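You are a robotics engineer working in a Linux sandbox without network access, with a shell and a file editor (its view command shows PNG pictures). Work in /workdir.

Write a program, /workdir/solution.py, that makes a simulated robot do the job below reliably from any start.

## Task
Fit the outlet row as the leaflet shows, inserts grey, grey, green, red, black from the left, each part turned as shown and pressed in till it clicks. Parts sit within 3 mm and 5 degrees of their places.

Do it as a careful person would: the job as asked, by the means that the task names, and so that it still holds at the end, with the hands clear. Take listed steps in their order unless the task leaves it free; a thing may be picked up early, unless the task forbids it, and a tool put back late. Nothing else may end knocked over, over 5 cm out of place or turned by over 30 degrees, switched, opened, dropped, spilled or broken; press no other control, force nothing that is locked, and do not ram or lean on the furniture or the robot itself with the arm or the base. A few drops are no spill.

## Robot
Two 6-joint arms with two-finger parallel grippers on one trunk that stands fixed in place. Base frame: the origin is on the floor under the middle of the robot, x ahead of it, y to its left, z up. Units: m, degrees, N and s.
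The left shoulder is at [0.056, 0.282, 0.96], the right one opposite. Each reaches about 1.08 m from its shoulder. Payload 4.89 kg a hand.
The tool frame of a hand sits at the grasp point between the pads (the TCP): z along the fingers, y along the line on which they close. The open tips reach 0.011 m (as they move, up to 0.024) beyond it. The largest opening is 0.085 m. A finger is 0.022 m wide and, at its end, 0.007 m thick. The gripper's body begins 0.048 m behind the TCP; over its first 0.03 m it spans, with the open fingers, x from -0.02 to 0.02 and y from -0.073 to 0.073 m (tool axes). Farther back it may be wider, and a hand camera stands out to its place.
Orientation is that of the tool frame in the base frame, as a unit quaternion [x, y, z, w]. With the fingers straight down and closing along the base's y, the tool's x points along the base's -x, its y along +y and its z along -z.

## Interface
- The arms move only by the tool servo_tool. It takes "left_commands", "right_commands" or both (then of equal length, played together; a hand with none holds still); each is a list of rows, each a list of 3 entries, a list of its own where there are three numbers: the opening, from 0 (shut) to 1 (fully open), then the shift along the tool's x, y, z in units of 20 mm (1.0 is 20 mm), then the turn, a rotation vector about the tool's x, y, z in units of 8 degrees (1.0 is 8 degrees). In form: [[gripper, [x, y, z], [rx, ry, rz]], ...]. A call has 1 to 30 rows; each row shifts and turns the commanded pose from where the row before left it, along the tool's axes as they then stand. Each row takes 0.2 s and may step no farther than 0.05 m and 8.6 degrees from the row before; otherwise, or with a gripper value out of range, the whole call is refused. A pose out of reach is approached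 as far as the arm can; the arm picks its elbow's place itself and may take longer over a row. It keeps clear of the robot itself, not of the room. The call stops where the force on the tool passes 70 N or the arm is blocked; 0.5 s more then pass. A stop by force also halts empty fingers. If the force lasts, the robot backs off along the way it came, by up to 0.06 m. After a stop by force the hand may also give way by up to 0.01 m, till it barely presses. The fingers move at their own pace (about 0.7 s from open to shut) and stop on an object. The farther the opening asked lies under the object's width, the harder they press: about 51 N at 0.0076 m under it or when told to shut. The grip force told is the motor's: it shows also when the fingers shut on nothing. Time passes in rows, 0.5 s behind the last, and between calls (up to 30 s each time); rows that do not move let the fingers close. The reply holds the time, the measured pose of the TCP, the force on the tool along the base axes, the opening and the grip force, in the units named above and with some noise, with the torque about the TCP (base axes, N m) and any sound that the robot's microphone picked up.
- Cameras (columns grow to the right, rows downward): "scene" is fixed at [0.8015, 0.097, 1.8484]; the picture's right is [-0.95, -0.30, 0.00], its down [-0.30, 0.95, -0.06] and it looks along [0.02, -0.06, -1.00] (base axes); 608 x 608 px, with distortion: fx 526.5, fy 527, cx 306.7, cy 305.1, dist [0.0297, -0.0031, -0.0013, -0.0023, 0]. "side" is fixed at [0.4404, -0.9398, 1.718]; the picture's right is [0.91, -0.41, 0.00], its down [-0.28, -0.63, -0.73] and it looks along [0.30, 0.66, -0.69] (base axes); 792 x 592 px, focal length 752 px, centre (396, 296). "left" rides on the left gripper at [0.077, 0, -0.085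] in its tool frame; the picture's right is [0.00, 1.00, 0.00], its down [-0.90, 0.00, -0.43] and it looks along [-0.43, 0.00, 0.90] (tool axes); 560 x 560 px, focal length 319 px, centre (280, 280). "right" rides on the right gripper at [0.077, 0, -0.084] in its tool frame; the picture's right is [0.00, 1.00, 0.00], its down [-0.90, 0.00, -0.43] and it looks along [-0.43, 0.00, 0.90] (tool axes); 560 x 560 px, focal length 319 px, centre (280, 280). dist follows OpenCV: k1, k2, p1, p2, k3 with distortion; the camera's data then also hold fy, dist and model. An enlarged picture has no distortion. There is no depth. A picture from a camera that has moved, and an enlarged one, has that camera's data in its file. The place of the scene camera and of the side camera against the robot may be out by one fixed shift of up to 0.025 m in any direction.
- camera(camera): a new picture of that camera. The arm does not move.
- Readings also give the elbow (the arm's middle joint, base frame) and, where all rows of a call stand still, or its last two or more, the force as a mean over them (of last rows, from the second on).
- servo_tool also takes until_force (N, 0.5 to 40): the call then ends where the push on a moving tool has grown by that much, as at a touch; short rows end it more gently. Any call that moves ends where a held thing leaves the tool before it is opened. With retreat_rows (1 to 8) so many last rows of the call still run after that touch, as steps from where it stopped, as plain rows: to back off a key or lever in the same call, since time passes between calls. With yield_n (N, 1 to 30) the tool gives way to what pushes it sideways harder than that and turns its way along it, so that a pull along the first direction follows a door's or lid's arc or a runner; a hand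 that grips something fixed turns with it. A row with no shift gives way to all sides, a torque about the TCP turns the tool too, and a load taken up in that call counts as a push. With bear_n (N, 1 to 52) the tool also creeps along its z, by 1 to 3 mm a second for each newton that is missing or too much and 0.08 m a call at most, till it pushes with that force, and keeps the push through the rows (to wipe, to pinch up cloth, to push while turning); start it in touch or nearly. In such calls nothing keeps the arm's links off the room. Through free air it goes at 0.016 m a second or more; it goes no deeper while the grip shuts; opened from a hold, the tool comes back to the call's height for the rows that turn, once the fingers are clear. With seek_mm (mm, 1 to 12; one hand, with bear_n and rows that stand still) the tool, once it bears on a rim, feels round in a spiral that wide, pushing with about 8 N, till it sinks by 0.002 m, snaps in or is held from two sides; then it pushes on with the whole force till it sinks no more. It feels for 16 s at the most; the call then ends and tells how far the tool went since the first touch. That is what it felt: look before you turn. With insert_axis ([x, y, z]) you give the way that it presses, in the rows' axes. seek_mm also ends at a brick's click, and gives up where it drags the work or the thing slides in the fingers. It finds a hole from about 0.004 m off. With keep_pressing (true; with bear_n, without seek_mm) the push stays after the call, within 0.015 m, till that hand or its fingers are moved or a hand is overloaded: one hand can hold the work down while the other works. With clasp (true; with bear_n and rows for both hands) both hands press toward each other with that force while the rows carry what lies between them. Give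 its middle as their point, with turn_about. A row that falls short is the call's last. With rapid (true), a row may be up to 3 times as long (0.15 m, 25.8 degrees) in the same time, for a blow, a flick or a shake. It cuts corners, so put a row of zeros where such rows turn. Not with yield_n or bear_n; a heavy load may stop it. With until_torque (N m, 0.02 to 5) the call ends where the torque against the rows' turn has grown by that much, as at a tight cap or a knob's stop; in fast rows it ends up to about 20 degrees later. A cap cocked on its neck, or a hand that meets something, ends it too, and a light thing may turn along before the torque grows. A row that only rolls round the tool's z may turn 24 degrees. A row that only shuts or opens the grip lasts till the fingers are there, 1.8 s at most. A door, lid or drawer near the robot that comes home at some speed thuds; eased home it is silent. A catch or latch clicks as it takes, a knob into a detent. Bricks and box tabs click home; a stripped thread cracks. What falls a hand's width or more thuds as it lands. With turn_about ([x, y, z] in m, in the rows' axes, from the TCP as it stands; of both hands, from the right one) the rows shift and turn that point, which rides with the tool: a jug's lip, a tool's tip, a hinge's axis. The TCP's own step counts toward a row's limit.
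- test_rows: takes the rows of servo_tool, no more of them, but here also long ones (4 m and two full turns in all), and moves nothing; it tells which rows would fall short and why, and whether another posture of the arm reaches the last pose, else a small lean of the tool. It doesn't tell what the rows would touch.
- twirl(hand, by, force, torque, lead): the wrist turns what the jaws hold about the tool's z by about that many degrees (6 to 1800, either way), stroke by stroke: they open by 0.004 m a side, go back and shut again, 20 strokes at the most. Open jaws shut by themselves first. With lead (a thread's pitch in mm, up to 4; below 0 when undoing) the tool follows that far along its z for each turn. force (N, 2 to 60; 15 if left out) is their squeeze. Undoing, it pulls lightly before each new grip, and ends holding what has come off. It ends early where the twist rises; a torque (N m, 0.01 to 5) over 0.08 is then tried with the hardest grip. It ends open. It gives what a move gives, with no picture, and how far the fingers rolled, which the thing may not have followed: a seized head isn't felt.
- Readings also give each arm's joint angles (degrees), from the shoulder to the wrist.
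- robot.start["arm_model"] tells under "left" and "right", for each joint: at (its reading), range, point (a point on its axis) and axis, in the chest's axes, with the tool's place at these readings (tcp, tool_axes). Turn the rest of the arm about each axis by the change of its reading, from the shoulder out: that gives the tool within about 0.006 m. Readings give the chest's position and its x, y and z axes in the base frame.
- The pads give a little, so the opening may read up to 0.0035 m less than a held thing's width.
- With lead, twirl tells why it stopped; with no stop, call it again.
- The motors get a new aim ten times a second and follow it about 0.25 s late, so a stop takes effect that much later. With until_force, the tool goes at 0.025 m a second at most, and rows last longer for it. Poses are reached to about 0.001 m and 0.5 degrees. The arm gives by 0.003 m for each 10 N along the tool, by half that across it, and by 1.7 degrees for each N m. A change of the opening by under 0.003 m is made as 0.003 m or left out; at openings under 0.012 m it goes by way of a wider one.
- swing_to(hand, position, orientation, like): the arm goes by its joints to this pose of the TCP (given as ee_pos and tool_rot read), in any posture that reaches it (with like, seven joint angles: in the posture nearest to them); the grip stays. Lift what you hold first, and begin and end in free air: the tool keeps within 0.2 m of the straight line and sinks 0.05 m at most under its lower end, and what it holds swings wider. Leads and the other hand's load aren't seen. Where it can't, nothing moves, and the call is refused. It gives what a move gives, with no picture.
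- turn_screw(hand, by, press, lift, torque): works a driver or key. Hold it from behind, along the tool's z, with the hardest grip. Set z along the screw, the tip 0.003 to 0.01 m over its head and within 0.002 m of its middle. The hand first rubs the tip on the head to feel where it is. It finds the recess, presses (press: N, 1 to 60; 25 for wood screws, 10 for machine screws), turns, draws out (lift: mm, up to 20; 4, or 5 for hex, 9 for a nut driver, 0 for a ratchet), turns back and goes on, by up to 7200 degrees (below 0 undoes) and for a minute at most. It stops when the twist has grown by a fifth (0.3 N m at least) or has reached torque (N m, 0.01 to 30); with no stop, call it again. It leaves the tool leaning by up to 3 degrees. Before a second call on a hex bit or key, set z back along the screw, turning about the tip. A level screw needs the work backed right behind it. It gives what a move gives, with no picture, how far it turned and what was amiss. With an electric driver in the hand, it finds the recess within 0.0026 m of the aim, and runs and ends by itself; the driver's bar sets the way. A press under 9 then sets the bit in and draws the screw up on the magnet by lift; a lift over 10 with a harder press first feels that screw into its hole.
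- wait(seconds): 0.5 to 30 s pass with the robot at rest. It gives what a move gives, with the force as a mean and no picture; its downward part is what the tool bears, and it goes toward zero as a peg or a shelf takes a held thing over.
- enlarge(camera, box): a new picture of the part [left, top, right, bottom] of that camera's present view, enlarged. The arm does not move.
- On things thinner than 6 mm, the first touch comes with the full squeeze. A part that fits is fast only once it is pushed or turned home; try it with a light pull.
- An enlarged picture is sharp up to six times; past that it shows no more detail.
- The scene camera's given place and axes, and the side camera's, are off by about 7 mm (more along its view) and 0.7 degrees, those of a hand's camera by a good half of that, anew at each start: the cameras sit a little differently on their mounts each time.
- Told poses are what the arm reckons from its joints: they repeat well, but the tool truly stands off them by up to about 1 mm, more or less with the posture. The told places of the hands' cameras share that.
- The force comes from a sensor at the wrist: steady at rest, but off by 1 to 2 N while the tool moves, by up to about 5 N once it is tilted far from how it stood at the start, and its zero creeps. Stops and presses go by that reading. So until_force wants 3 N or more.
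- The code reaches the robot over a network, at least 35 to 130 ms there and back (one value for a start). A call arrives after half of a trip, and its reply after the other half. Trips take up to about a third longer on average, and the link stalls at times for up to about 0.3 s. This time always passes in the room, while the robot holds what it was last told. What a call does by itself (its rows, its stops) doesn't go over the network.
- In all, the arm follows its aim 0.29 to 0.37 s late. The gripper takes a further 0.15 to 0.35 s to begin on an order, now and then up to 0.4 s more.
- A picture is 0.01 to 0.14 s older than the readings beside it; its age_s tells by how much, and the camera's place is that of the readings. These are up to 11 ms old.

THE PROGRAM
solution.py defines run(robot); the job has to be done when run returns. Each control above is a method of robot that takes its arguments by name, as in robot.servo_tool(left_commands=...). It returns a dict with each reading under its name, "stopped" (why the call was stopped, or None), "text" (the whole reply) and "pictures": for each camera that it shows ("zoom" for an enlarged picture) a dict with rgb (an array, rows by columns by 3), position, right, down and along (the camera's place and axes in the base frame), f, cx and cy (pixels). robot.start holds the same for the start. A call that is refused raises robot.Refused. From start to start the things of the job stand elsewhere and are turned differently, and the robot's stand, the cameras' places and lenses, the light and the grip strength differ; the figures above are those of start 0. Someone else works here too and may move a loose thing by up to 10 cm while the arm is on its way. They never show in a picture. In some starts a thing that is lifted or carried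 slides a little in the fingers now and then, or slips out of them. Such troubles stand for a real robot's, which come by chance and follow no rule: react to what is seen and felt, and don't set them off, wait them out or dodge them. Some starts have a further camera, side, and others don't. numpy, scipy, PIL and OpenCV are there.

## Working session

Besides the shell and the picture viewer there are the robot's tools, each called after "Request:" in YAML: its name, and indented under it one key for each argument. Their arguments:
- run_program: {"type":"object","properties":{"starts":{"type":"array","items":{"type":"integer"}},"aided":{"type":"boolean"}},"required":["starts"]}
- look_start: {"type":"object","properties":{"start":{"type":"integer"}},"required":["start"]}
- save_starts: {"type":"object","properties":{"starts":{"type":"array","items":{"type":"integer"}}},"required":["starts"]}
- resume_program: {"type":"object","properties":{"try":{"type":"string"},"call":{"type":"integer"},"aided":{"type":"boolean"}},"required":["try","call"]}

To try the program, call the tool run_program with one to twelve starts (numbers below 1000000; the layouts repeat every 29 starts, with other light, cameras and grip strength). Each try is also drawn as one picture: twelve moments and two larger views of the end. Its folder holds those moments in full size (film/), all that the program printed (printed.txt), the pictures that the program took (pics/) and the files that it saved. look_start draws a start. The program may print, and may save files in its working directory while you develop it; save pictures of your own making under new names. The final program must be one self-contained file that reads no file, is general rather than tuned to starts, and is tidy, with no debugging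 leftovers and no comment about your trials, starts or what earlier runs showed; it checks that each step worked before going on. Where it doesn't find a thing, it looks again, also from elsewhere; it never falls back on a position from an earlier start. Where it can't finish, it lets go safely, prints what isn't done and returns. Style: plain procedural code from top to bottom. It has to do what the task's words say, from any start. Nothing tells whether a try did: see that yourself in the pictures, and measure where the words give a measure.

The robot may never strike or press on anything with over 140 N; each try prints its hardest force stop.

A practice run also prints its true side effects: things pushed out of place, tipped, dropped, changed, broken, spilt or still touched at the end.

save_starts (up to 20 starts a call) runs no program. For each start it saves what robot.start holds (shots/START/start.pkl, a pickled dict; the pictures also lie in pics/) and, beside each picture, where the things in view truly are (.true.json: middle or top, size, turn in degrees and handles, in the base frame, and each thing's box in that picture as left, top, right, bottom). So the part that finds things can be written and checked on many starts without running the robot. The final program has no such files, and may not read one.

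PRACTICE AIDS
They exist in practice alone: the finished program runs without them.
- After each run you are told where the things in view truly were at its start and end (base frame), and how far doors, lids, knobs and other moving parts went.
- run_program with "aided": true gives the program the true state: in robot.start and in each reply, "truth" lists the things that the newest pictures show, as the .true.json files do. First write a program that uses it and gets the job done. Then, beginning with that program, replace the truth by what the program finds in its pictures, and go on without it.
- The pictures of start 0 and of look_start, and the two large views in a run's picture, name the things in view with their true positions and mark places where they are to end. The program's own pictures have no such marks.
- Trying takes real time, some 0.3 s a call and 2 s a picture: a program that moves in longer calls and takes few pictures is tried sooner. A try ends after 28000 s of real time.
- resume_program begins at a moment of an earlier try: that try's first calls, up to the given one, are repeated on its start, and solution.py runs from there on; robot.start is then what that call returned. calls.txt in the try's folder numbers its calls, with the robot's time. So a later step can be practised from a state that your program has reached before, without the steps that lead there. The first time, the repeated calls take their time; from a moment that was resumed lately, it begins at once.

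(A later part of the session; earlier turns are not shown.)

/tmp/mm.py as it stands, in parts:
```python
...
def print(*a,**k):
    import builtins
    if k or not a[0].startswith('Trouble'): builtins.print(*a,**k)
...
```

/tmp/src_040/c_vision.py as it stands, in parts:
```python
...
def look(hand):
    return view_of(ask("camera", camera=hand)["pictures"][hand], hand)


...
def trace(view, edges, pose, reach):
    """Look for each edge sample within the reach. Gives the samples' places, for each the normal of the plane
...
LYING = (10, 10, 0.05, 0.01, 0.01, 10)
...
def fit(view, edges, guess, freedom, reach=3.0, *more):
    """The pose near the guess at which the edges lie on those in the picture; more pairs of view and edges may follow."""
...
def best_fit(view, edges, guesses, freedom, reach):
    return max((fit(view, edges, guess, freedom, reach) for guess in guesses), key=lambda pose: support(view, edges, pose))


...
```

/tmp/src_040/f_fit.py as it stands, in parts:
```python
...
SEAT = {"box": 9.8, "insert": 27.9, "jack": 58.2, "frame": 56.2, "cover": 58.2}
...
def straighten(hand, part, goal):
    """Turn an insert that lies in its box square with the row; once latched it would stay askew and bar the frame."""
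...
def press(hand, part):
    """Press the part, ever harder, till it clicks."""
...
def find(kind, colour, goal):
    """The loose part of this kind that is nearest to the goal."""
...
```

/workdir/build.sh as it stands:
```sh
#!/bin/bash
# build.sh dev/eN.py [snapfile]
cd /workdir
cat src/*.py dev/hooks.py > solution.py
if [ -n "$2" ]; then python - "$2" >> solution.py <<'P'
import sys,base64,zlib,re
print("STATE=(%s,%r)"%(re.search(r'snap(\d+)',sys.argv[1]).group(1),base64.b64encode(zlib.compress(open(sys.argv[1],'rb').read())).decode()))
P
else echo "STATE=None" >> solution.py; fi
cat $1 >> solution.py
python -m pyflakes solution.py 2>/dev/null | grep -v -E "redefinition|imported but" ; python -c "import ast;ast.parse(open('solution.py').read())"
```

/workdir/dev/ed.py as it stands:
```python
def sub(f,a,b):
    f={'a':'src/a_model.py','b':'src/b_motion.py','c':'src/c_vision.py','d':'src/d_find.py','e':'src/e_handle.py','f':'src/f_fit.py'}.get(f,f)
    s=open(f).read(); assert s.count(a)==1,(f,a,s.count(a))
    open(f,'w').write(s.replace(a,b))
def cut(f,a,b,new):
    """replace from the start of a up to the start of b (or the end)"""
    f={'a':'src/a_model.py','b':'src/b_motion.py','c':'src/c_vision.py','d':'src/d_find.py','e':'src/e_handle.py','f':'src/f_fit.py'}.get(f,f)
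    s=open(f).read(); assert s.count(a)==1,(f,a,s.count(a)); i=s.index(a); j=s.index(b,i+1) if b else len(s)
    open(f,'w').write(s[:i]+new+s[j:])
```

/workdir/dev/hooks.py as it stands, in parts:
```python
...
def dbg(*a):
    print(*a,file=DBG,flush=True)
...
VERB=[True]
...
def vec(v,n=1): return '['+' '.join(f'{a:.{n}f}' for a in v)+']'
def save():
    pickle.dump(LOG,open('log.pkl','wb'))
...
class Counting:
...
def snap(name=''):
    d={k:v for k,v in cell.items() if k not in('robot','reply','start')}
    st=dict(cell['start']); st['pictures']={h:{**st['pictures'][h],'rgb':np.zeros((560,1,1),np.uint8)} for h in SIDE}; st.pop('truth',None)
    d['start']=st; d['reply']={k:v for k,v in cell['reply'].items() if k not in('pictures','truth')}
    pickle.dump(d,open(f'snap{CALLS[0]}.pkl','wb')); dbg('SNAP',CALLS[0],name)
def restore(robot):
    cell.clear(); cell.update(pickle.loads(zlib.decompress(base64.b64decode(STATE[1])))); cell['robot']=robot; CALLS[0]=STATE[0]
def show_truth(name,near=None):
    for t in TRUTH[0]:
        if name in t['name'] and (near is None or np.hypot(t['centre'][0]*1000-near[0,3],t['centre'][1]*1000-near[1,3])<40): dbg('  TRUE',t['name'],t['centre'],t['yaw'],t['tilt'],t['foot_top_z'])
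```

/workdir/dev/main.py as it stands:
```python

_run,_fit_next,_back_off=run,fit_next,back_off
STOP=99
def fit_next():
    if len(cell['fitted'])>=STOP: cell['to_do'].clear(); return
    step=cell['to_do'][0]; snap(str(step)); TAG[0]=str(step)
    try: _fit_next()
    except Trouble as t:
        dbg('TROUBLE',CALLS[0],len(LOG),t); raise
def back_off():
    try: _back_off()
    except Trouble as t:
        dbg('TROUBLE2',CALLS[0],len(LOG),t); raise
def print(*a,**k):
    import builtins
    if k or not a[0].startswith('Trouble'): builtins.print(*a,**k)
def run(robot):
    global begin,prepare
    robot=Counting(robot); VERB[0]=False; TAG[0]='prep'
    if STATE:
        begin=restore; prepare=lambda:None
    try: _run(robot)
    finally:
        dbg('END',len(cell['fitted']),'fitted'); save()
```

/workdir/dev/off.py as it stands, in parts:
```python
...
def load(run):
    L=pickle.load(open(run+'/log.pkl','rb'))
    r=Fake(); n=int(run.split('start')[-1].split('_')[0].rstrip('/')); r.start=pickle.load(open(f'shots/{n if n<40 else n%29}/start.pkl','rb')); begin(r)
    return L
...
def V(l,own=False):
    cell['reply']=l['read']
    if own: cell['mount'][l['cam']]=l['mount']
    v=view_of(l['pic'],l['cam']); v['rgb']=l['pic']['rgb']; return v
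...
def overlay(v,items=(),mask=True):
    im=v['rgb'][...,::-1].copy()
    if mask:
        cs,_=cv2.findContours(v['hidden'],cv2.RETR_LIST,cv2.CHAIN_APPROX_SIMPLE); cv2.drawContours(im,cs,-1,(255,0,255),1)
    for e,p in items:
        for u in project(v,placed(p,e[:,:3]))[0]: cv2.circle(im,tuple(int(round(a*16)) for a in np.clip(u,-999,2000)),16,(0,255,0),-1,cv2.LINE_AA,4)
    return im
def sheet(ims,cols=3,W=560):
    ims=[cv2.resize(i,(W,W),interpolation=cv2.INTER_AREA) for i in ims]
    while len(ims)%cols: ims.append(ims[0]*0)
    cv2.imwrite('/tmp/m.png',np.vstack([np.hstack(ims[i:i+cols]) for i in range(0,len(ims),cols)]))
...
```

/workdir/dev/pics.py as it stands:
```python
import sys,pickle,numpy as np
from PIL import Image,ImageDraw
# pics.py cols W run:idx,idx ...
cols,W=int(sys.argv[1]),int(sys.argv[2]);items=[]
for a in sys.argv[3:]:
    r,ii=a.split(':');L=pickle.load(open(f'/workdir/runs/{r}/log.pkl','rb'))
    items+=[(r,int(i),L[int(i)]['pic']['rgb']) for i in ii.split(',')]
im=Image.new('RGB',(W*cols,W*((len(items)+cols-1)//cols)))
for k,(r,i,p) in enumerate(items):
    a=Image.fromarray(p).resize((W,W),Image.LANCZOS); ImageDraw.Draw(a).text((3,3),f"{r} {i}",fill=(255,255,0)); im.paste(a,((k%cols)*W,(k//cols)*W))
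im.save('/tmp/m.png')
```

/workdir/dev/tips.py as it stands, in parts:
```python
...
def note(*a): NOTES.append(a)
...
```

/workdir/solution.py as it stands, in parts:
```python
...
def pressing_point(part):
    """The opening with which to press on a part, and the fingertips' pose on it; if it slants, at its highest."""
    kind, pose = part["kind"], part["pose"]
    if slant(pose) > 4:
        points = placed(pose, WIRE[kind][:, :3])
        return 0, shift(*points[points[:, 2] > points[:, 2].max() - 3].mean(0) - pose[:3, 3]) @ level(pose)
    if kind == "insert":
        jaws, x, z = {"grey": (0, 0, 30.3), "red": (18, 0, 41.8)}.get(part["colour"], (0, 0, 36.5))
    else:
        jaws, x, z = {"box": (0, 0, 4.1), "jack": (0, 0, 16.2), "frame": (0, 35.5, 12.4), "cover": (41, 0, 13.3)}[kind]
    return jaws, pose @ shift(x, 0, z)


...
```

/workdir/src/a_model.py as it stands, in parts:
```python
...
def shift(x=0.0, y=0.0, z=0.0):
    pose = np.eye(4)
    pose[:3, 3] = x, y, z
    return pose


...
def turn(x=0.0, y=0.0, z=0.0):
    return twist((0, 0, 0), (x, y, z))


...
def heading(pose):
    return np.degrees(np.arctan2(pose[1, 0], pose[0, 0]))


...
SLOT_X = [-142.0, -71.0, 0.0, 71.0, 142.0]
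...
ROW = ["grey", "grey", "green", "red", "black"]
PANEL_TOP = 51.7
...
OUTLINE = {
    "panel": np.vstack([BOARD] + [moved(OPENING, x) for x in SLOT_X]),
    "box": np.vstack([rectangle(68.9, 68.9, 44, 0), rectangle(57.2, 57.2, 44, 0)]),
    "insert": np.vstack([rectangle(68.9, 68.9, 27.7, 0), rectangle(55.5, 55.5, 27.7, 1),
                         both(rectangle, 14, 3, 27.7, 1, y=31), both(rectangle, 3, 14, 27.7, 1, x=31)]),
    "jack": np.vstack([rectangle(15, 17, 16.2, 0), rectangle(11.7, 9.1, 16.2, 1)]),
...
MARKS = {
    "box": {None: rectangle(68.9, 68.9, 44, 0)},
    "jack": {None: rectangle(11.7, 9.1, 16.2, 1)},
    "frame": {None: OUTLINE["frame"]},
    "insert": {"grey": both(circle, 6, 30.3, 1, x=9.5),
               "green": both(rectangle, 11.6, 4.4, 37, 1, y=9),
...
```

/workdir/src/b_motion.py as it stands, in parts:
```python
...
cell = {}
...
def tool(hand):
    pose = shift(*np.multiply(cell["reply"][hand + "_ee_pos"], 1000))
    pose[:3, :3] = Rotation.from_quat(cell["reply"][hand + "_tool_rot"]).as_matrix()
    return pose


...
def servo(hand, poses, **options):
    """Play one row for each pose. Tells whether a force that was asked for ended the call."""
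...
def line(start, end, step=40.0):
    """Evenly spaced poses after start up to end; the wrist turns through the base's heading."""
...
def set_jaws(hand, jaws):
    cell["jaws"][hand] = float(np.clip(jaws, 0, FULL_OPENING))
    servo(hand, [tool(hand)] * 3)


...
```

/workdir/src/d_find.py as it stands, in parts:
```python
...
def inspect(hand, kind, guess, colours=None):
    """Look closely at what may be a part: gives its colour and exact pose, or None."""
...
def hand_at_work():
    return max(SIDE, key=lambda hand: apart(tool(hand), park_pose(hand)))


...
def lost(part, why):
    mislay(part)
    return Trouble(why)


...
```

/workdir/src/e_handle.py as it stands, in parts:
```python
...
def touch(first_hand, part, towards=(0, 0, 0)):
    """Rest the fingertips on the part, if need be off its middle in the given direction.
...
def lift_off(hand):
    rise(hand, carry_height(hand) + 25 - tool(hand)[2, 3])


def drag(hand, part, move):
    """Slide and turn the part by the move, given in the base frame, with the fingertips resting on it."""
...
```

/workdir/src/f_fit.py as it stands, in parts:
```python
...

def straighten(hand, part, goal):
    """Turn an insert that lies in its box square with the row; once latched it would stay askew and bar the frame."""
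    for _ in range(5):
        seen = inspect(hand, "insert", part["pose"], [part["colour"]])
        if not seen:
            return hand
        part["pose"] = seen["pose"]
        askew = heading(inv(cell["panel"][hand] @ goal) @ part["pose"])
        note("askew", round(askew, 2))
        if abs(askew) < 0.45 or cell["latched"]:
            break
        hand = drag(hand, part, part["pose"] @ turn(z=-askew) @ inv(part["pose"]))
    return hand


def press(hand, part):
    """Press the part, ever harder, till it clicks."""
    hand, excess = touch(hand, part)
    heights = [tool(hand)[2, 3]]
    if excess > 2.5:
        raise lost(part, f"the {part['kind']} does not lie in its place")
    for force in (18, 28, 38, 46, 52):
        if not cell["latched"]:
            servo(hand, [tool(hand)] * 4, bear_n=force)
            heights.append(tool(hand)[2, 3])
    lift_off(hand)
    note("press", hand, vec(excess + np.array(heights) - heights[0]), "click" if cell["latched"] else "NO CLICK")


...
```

```bash
cd /workdir && for d in runs/041_* runs/040_* runs/037_*; do echo $d $(sed -n "/SNAP.*frame/,/SNAP.*cover/p" $d/dbg.txt | grep -E "left over|press|pop" | head -3 | sed -E 's/ of 13.0 .*//; s/.*heard: pop/POP/' | tr '\n' ' ' | cut -c1-140); done; python dev/pics.py 2 780 041_start149:82,83
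```

```text
runs/041_start145 left over 3.1 press right [-0.1 -0.4 -0.5 -1.4] click
runs/041_start146 left over 2.6 POP press right [-0.1 -0.4 -0.5 -0.6 -0.9] NO CLICK
runs/041_start147 left over 2.5 press right [-0.2 -0.5 -1.0 -1.5] click
runs/041_start148 left over 2.6 press right [0.2 -0.2 -1.3] click
runs/041_start149 left over 1.5 press right [-0.4 -0.6 -0.7 -0.7 -0.8 -0.9] NO CLICK press right [-0.3 -0.5 -0.6 -0.6 -0.7 -0.8] NO CLICK
runs/041_start150 left over 0.9 press left [-0.2 -0.4 -0.5 -1.3] click
runs/041_start151 left over 6.4 press right [0.2 -0.3 -0.4 -1.3] click
runs/041_start152 left over 2.7 press right [0.2 -0.1 -0.3 -0.4 -1.4] click
runs/041_start153 left over 4.7 press left [0.1 -0.2 -1.1] click
runs/041_start154 left over 6.0 press left [0.0 -0.3 -0.9 -1.4] click
runs/041_start155 left over 2.6 press right [0.1 -0.3 -1.2] click
runs/041_start156 left over 3.2 press right [-0.2 -0.4 -0.5 -0.7 -1.6] click
runs/040_start12 left over 3.9 press left [-0.3 -1.6] click
runs/040_start13 left over 2.0 press right [-0.1 -0.4 -1.4] click
runs/040_start14 left over 0.9 press left [0.1 -0.2 -1.4] click
runs/040_start15 left over 2.8 POP press left [0.2 -0.0 -0.2 -0.3 -1.3] click
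runs/040_start17 left over 0.7 press left [0.0 -0.3 -0.5 -1.3] click
runs/040_start18 left over 0.7 press right [-0.1 -0.4 -0.5 -1.4] click
runs/037_start119
runs/037_start121 left over 1.9 press left [-0.3 -0.5 -0.6 -0.8 -1.6] click
runs/037_start122 left over 2.2 press right [-0.1 -0.4 -1.4] click
runs/037_start123 left over 2.0 press right [-0.2 -0.4 -0.5 -1.1 -1.6] click
runs/037_start124 left over 1.7 press left [0.0 -0.2 -0.3 -0.9 -1.3] click
runs/037_start126 left over 2.1 press right [-0.2 -0.5 -1.5] click
runs/037_start132 left over 3.1 press right [-0.2 -0.4 -1.1 -1.5] click
runs/037_start138 left over 2.0 press left [-0.1 -0.3 -0.4 -0.5 -1.5] click
runs/037_start139 left over 2.3 press right [-0.2 -0.5 -0.7 -1.5] click
runs/037_start140 left over 0.7 press right [-0.3 -0.7 -1.6] click
runs/037_start143 left over 1.4 press left [0.2 0.0 -0.2 -1.3] click
runs/037_start144 left over 2.8 press left [0.2 -0.7 -1.2] click
```

```bash
cd /workdir && python - <<'E'
import pickle,glob,re,collections
L=pickle.load(open('runs/041_start149/log.pkl','rb'))
print([(i,l['cam'],round(l['read'][l['cam']+'_grip_width']*1000)) for i,l in enumerate(L) if 'red' in l['tag']])
C=collections.Counter(); low=[]
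for f in sorted(glob.glob('runs/03[6-9]_*/dbg.txt')+glob.glob('runs/04[01]_*/dbg.txt')):
    T=open(f).read().split('\n')
    for i,l in enumerate(T):
        m=re.match(r'  inspect (\w+) insert (\w+) \[(8[12]\d\.\d) (\S+) (7[67]\d\.\d)\]',l)
        if m and abs(float(m[4]))<150:
            s=[float(x) for x in re.findall(r'\[([^\]]*)\]',l)[-2].split()]
            C[m[2],T[i-1].split()[0],min(s)>0.45]+=1
print(sorted(C.items()))
E
python dev/pics.py 2 600 041_start149:68,69
```

```text
[(66, 'left', 77), (67, 'left', 69), (68, 'left', 69), (69, 'left', 74), (70, 'right', 18)]
[(('black', '437', True), 1), (('black', 'SNAP', True), 1), (('black', 'TRUE', True), 2), (('black', 'dragged', True), 17), (('black', 'inspect', True), 2), (('black', 'left', True), 34), (('green', 'TRUE', True), 5), (('green', 'dragged', True), 14), (('green', 'inspect', True), 5), (('green', 'left', True), 32), (('grey', 'TRUE', True), 8), (('grey', 'direct', True), 2), (('grey', 'dragged', True), 37), (('grey', 'inspect', True), 6), (('grey', 'left', True), 68), (('red', 'TRUE', True), 2), (('red', 'dragged', False), 9), (('red', 'dragged', True), 4), (('red', 'inspect', True), 2), (('red', 'left', True), 35)]
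```

View /tmp/m.png

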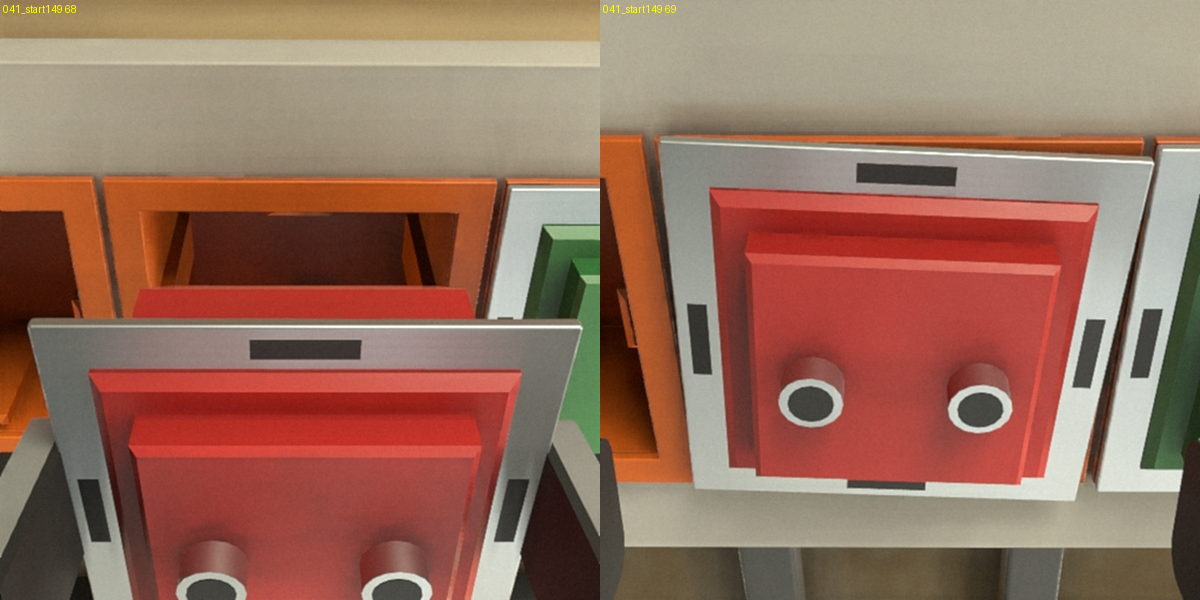

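```bash
cd /workdir && cat > /tmp/t.py <<'E'
exec(open('/workdir/dev/off.py').read())
L=load('runs/041_start149')
v=V(L[70],True); p=shift(821,-71.9,769)@turn(z=-91.1)
sheet([overlay(v,[(MARKS['insert']['red'],p)])],1,640)
E
python /tmp/t.py
```

```text
(no output)
```

View /tmp/m.png

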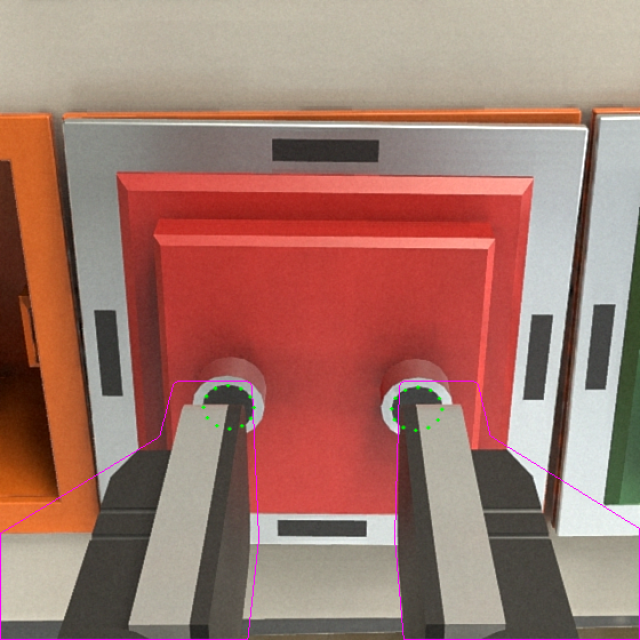

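```bash
cd /workdir && python - <<'E'
exec(open('dev/ed.py').read())
cut('f','def straighten(','def press(','''def straighten(hand, part, goal):
    """Turn an insert that lies in its box square with the row; once latched it would stay askew and bar the frame."""
    for _ in range(7):
        seen = inspect(hand, "insert", part["pose"], [part["colour"]])
        if not seen:
            raise lost(part, "the insert does not lie in its box")
        part["pose"] = seen["pose"]
        askew = heading(inv(cell["panel"][hand] @ goal) @ part["pose"])
        note("askew", round(askew, 2))
        if abs(askew) < 0.4 or cell["latched"]:
            break
        hand = drag(hand, part, part["pose"] @ turn(z=-askew) @ inv(part["pose"]))
        set_jaws(hand, 75)
    return hand


''')
E
cat > /tmp/e.py <<'E'
def run(robot):
    robot=Counting(robot); VERB[0]=False; restore(robot); cell['reply']=robot.start
    part=find('frame',None,shift(0,0,SEAT['frame']))
    global pressing_point
    hand=hand_at_work()
    for x,y in ((-35.5,0),(106.5,0),(-106.5,0),(71,35),(71,-35)):
        pressing_point=lambda part:(0,part['pose']@shift(x,y,12.4))
        press(hand,part); hand=hand_at_work(); dbg(x,y,cell['latched']); show_truth('frame')
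        if cell['latched']: break
    if not cell['latched']:
        pressing_point=lambda part:(0,part['pose']@shift(35.5,0,12.4))
        for dx,dy in ((2,0),(-2,0),(0,2),(0,-2)):
            hand,_=touch(hand,part)
            servo(hand,[tool(hand)]*4,bear_n=45)
            e=shift(dx,dy)@tool(hand)
            servo(hand,line(tool(hand),e,0.5)+[e]*3,bear_n=45)
            dbg('wiggle',dx,dy,cell['latched'],vec(cell['reply'][hand+'_ft_force']),vec(tool(hand)[:3,3])); lift_off(hand)
            if cell['latched']: break
    look(hand); show_truth('frame'); show_truth('insert'); save()
E
./build.sh /tmp/e.py runs/041_start149/snap373.pkl
```

```text
(no output)
```

Request:
resume_program:
  try: "runs/041_start149"
  call: 373
  aided: true

```text
start 149: the program ran to its end; ended at 775 s after 82 calls; force stops 0; side effects: none; picture: runs/042_start149/film.png
truly, at the start (base frame, m): flush box middle [0.929, 0.268, 0.762], turned -84.0 degrees; flush box middle [0.705, 0.151, 0.762], turned -99.0 degrees; flush box middle [0.69, -0.003, 0.762], turned -93.0 degrees; flush box middle [0.677, -0.112, 0.762], turned -105.0 degrees; flush box middle [0.946, -0.245, 0.762], turned -71.0 degrees; power insert middle [0.68, 0.261, 0.758], turned -14.0 degrees; power insert middle [0.816, 0.419, 0.758], turned -98.0 degrees; charger insert middle [0.809, 0.289, 0.758], turned -82.0 degrees; aerial insert middle [0.93, 0.383, 0.761], turned 29.0 degrees; data insert middle [0.687, 0.372, 0.758], turned -105.0 degrees; network jack middle [0.711, -0.178, 0.748], turned -93.0 degrees; network jack middle [0.743, -0.251, 0.748], turned -104.0 degrees; five-way frame middle [0.943, 0.002, 0.746], turned -89.0 degrees; power cover middle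 [0.661, -0.29, 0.747], turned -91.0 degrees; power cover middle [0.841, -0.287, 0.747], turned -11.0 degrees; charger cover middle [0.748, -0.317, 0.747], turned -89.0 degrees
truly, at the end (base frame, m): flush box middle [0.82, 0.142, 0.772], turned -90.0 degrees; flush box middle [0.82, 0.071, 0.772], turned -90.0 degrees; flush box middle [0.82, 0.0, 0.772], turned -90.0 degrees; flush box middle [0.82, -0.071, 0.772], turned -90.0 degrees; flush box middle [0.82, -0.142, 0.772], turned -90.0 degrees; power insert middle [0.82, 0.142, 0.786], turned -90.0 degrees; power insert middle [0.82, 0.071, 0.786], turned -90.0 degrees; charger insert middle [0.82, 0.0, 0.786], turned -90.0 degrees; aerial insert middle [0.82, -0.071, 0.789], turned -91.0 degrees; data insert middle [0.82, -0.142, 0.786], turned -90.0 degrees; network jack middle [0.82, -0.132, 0.807], turned -91.0 degrees; network jack middle [0.82, -0.153, 0.807], turned -90.0 degrees; five-way frame middle [0.82, -0.001, 0.804], turned -90.0 degrees; power cover middle [0.661, -0.29, 0.747], turned -91.0 degrees; power cover middle [0.841, -0.287, 0.747], turned -11.0 degrees; charger cover middle [0.748, -0.317, 0.747], turned -89.0 degrees
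```

```bash
cd /workdir && cut -c1-200 runs/042_start149/dbg.txt; python dev/pics.py 1 760 042_start149:0
```

```text
   381 651s r [819.9 35.4 834.2] e [0.0 0.0 -25.3] [-0.1 0.1 0.1] F [-0.5 0.1 3.6] w 0.0 38 heard: pop
  press right [-0.2 -0.4 -0.5 -0.7 -1.4] NO CLICK
-35.5 0 False
  TRUE five-way frame [0.82, 0.0, 0.804] -90.0 0 [0.797, 0.81]
  press right [-0.2 -0.5 -0.6 -0.6 -0.7 -0.8] NO CLICK
106.5 0 False
  TRUE five-way frame [0.82, 0.0, 0.804] -90.0 0 [0.797, 0.81]
  press left [-0.6 -1.9 -2.0 -2.1 -2.1 -2.1] NO CLICK
-106.5 0 False
  TRUE five-way frame [0.82, 0.0, 0.804] -90.0 0 [0.797, 0.81]
  press right [-0.2 -0.4 -0.5 -1.4 -1.7 -1.7] NO CLICK
71 35 False
  TRUE five-way frame [0.82, 0.0, 0.804] -90.0 0 [0.797, 0.81]
  press right [-0.3 -0.6 -0.6 -0.7 -0.8 -0.7] NO CLICK
71 -35 False
  TRUE five-way frame [0.82, 0.0, 0.804] -90.0 0 [0.797, 0.81]
wiggle 2 0 False [-14.8 -4.0 44.9] [820.0 -35.9 833.9]
wiggle -2 0 False [-5.3 -1.4 45.2] [820.1 -34.8 833.8]
wiggle 0 2 False [-7.8 -8.4 46.1] [820.7 -35.1 833.7]
wiggle 0 -2 False [-6.1 0.8 45.7] [820.5 -36.2 833.7]
  TRUE five-way frame [0.82, -0.001, 0.804] -90.0 0 [0.797, 0.81]
  TRUE power insert [0.82, 0.142, 0.786] -90.0 0 [0.768, 0.805]
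  TRUE power insert [0.82, 0.071, 0.786] -90.0 0 [0.768, 0.805]
  TRUE charger insert [0.82, 0.0, 0.786] -90.0 0 [0.768, 0.805]
  TRUE aerial insert [0.82, -0.071, 0.789] -91.0 0 [0.768, 0.81]
  TRUE data insert [0.82, -0.142, 0.786] -90.0 0 [0.768, 0.805]
```

View /tmp/m.png

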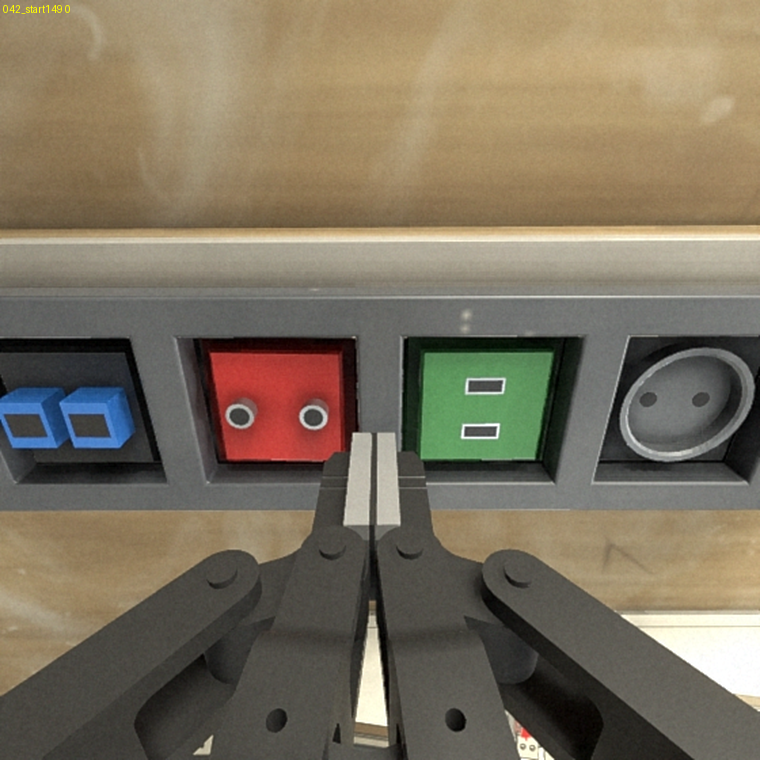

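```bash
cd /workdir && grep -l "heard: pop" runs/0[2-4]*/dbg.txt; cat > /tmp/t.py <<'E'
exec(open('/workdir/dev/off.py').read())
import re
from multiprocessing import Pool
def one(run):
    try: L=load(run)
    except Exception as e: return run+' '+str(e)
    S=sorted(glob.glob(run+'/snap*.pkl'),key=lambda f:int(re.findall(r'snap(\d+)',f)[0]))
    P=pickle.load(open(S[-1],'rb'))['panel']; out=[]
    for colour,x in zip(ROW,SLOT_X):
        c=[l for l in L if l['tag']==str(('insert',colour,x))]
        if not c: continue
        l=c[-1]; h=l['cam']; v=V(l,True)
        g=P[h]@shift(x,0,SEAT['insert']+1.3)
        q=best_fit(v,OUTLINE['insert'],[g@turn(z=a) for a in (-2,0,2)],LYING,2.5)
        s=np.arange(-45,46,2.)
        e=np.vstack([[[a,sg*55.05,PANEL_TOP,0,sg,0,0] for a in s] for sg in (1,-1)])
        b=fit(v,e,P[h]@shift(x),(0.01,10,0.05,.01,.01,10),2)
        n=trace(v,e,b,0.6)[4].sum()
        out.append(f"{h[0]} {heading(inv(g)@q):+.2f} edge {heading(inv(P[h])@b):+.2f}({n})")
    return run[5:]+f" L{heading(P['left'])+90:+.2f} R{heading(P['right'])+90:+.2f} | "+' | '.join(out)
with Pool(6) as p: print('\n'.join(p.map(one,sorted(glob.glob('runs/041_*')+glob.glob('runs/037_*')))))
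E
python /tmp/t.py
```

```text
runs/040_start15/dbg.txt
runs/041_start146/dbg.txt
runs/042_start149/dbg.txt
037_start119 L-0.10 R-0.09 | 
037_start121 L+0.09 R-0.05 | l -0.38 edge +0.00(0) | l -0.41 edge +0.00(0) | l -0.40 edge -0.01(46) | l -0.13 edge +0.00(0) | r +0.24 edge +1.15(2)
037_start122 L+0.18 R-0.10 | l +0.25 edge +0.00(0) | l +0.02 edge +0.01(46) | l +0.11 edge -0.00(46) | r -0.02 edge -0.01(12) | r +0.22 edge +0.00(0)
037_start123 L-0.26 R-0.22 | l -0.09 edge -0.00(0) | l +0.34 edge -0.00(0) | l +0.19 edge +0.03(46) | l -0.14 edge -0.13(13) | r -0.34 edge +0.00(0)
037_start124 L-0.20 R-0.03 | l -0.14 edge -0.00(0) | l -0.06 edge -0.00(0) | l +0.12 edge +0.09(46) | r -0.01 edge -0.11(46) | l +0.04 edge +0.04(46)
037_start126 L-0.18 R-0.10 | l -0.00 edge +0.18(46) | l -0.16 edge -0.00(0) | l +0.11 edge +0.15(46) | l -0.44 edge +0.14(46) | l -0.33 edge +0.14(48)
037_start132 L-0.15 R-0.07 | l -0.23 edge +0.00(0) | l -0.42 edge +0.13(46) | l -0.08 edge +0.00(0) | r -0.07 edge -0.03(46) | r +0.12 edge -0.00(0)
037_start138 L-0.02 R+0.14 | l +0.26 edge +0.08(46) | l +0.11 edge -0.00(0) | l +0.18 edge +0.05(46) | l +0.21 edge +0.38(9) | l -0.25 edge +0.07(46)
037_start139 L-0.01 R-0.03 | l +0.05 edge +0.02(46) | l -0.37 edge +0.03(46) | l -0.23 edge -0.00(0) | l -0.17 edge +0.01(46) | r +0.08 edge -0.00(0)
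037_start140 L-0.09 R-0.05 | l -0.04 edge +0.10(46) | l -0.18 edge +0.08(46) | l -0.07 edge +0.06(46) | l +0.29 edge +0.05(46) | r +0.10 edge +0.00(0)
037_start143 L+0.09 R-0.06 | l +0.13 edge -0.00(0) | l +0.23 edge +0.03(46) | l -0.37 edge -0.00(0) | l +0.02 edge +0.39(13) | l +0.05 edge +0.01(46)
037_start144 L+0.08 R+0.03 | l +0.42 edge +0.00(0) | l +0.17 edge +0.03(46) | l -0.27 edge +0.00(0) | l +0.12 edge +0.00(0) | l -0.05 edge +0.04(46)
041_start145 L-0.42 R+0.07 | l -0.42 edge +0.19(46) | l -0.27 edge +0.23(46) | l -0.06 edge +0.14(46) | r -0.11 edge -0.02(13) | l +0.26 edge +0.12(46)
041_start146 L+0.05 R+0.06 | l -0.01 edge +0.08(46) | l +0.15 edge +0.00(0) | l +0.03 edge +0.00(0) | r +0.23 edge -0.09(13) | l -0.32 edge +0.02(79)
041_start147 L-0.16 R-0.15 | l -0.15 edge +0.08(46) | l -0.21 edge +0.00(46) | l +0.13 edge +0.00(0) | l -0.16 edge +0.06(46) | r +0.37 edge -0.00(0)
041_start148 L-0.06 R+0.02 | l -0.09 edge +0.00(0) | l +0.03 edge +0.02(46) | l -0.36 edge +0.02(46) | l +0.08 edge +0.00(0) | l +0.26 edge +0.02(84)
041_start149 L-0.35 R+0.15 | l +0.06 edge +0.17(46) | l -0.19 edge -0.00(0) | l +0.15 edge +0.17(46) | r -1.22 edge -0.17(13) | l -0.30 edge +0.06(85)
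041_start150 L-0.30 R+0.02 | l -0.01 edge +0.00(0) | l -0.36 edge -0.02(46) | l +0.04 edge -0.02(46) | r +0.04 edge -0.05(13) | l -0.33 edge -0.08(46)
041_start151 L-0.09 R-0.06 | l +0.21 edge -0.01(46) | l +0.40 edge +0.00(46) | l -0.45 edge -0.02(46) | l +0.30 edge +0.00(0) | r +0.26 edge +0.00(0)
041_start152 L+0.02 R-0.05 | l -0.16 edge -0.00(0) | l -0.40 edge -0.02(46) | l -0.35 edge -0.00(0) | l -0.28 edge -0.00(0) | l +0.36 edge +0.02(46)
041_start153 L-0.04 R-0.06 | l +0.39 edge +0.10(46) | l +0.35 edge -0.00(0) | l +0.22 edge +0.06(46) | r -0.26 edge -0.06(46) | r -0.20 edge +0.00(0)
041_start154 L-0.09 R-0.28 | l -0.46 edge +0.00(0) | l -0.08 edge +0.02(46) | l +0.15 edge +0.04(46) | l -0.13 edge +0.00(0) | r -0.22 edge -0.00(0)
041_start155 L-0.09 R-0.27 | l -0.16 edge +0.06(46) | l -0.43 edge +0.05(46) | l +0.24 edge -0.00(0) | r -0.18 edge -0.05(13) | r +0.29 edge +0.00(0)
041_start156 L-0.09 R-0.08 | l -0.20 edge +0.08(46) | l -0.16 edge +0.00(0) | l -0.35 edge +0.00(0) | l +0.04 edge +0.00(0) | l -0.37 edge +0.03(46)
```

```bash
cd /workdir && python - <<'E'
exec(open('dev/ed.py').read())
sub('f','abs(askew) < 0.4 or','abs(askew) < 0.3 or')
sub('e','''        jaws, x, z = {"box": (0, 0, 4.1), "jack": (0, 0, 16.2), "frame": (0, 35.5, 12.4), "cover": (41, 0, 13.3)}[kind]
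''','''        jaws, x, z = {"box": (0, 0, 4.1), "jack": (0, 0, 16.2), "frame": (0, 35.5, 12.4), "cover": (41, 0, 13.3)}[kind]
''')
sub('e','''    return jaws, pose @ shift(x, 0, z)
''','''    # The frame is pressed on its two middle bars by turns.
    return jaws, pose @ shift(x * (-1) ** part.get("presses", 0), 0, z)
''')
sub('f','''    lift_off(hand)
    note("press"''','''    part["presses"] = part.get("presses", 0) + 1
    lift_off(hand)
    note("press"''')
E
cat > final.sh <<'E'
#!/bin/bash
# Builds the final solution.py: the sources without their logging lines.
cd /workdir
python - <<'P'
import glob,re
text="\n\n\n".join(open(f).read().strip("\n") for f in sorted(glob.glob('src/[a-z]_*.py')))+"\n"
rows=[r for r in text.split("\n") if not re.match(r'\s*(note\(|heights = \[tool|heights\.append)',r)]
open('solution.py','w').write("\n".join(rows))
P
python -m pyflakes solution.py; grep -n -E "\b(note|vec|fmt|dbg)\(" solution.py; python -c "import solution"; wc -l solution.py
E
chmod +x final.sh; ./final.sh; awk 'length>140' solution.py | wc -l; python - <<'E'
import ast,re
s=open('/workdir/solution.py').read(); t=ast.parse(s)
names=[n.name for n in t.body if isinstance(n,(ast.FunctionDef,ast.ClassDef))]+[x.id for n in t.body if isinstance(n,ast.Assign) for x in n.targets if isinstance(x,ast.Name)]
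print('unused:',[n for n in names if len(re.findall(r'\b'+n+r'\b',s))<2])
E
./build.sh dev/main.py
```

```text
1632 solution.py
2
unused: []
python3.13: No module named pyflakes
```

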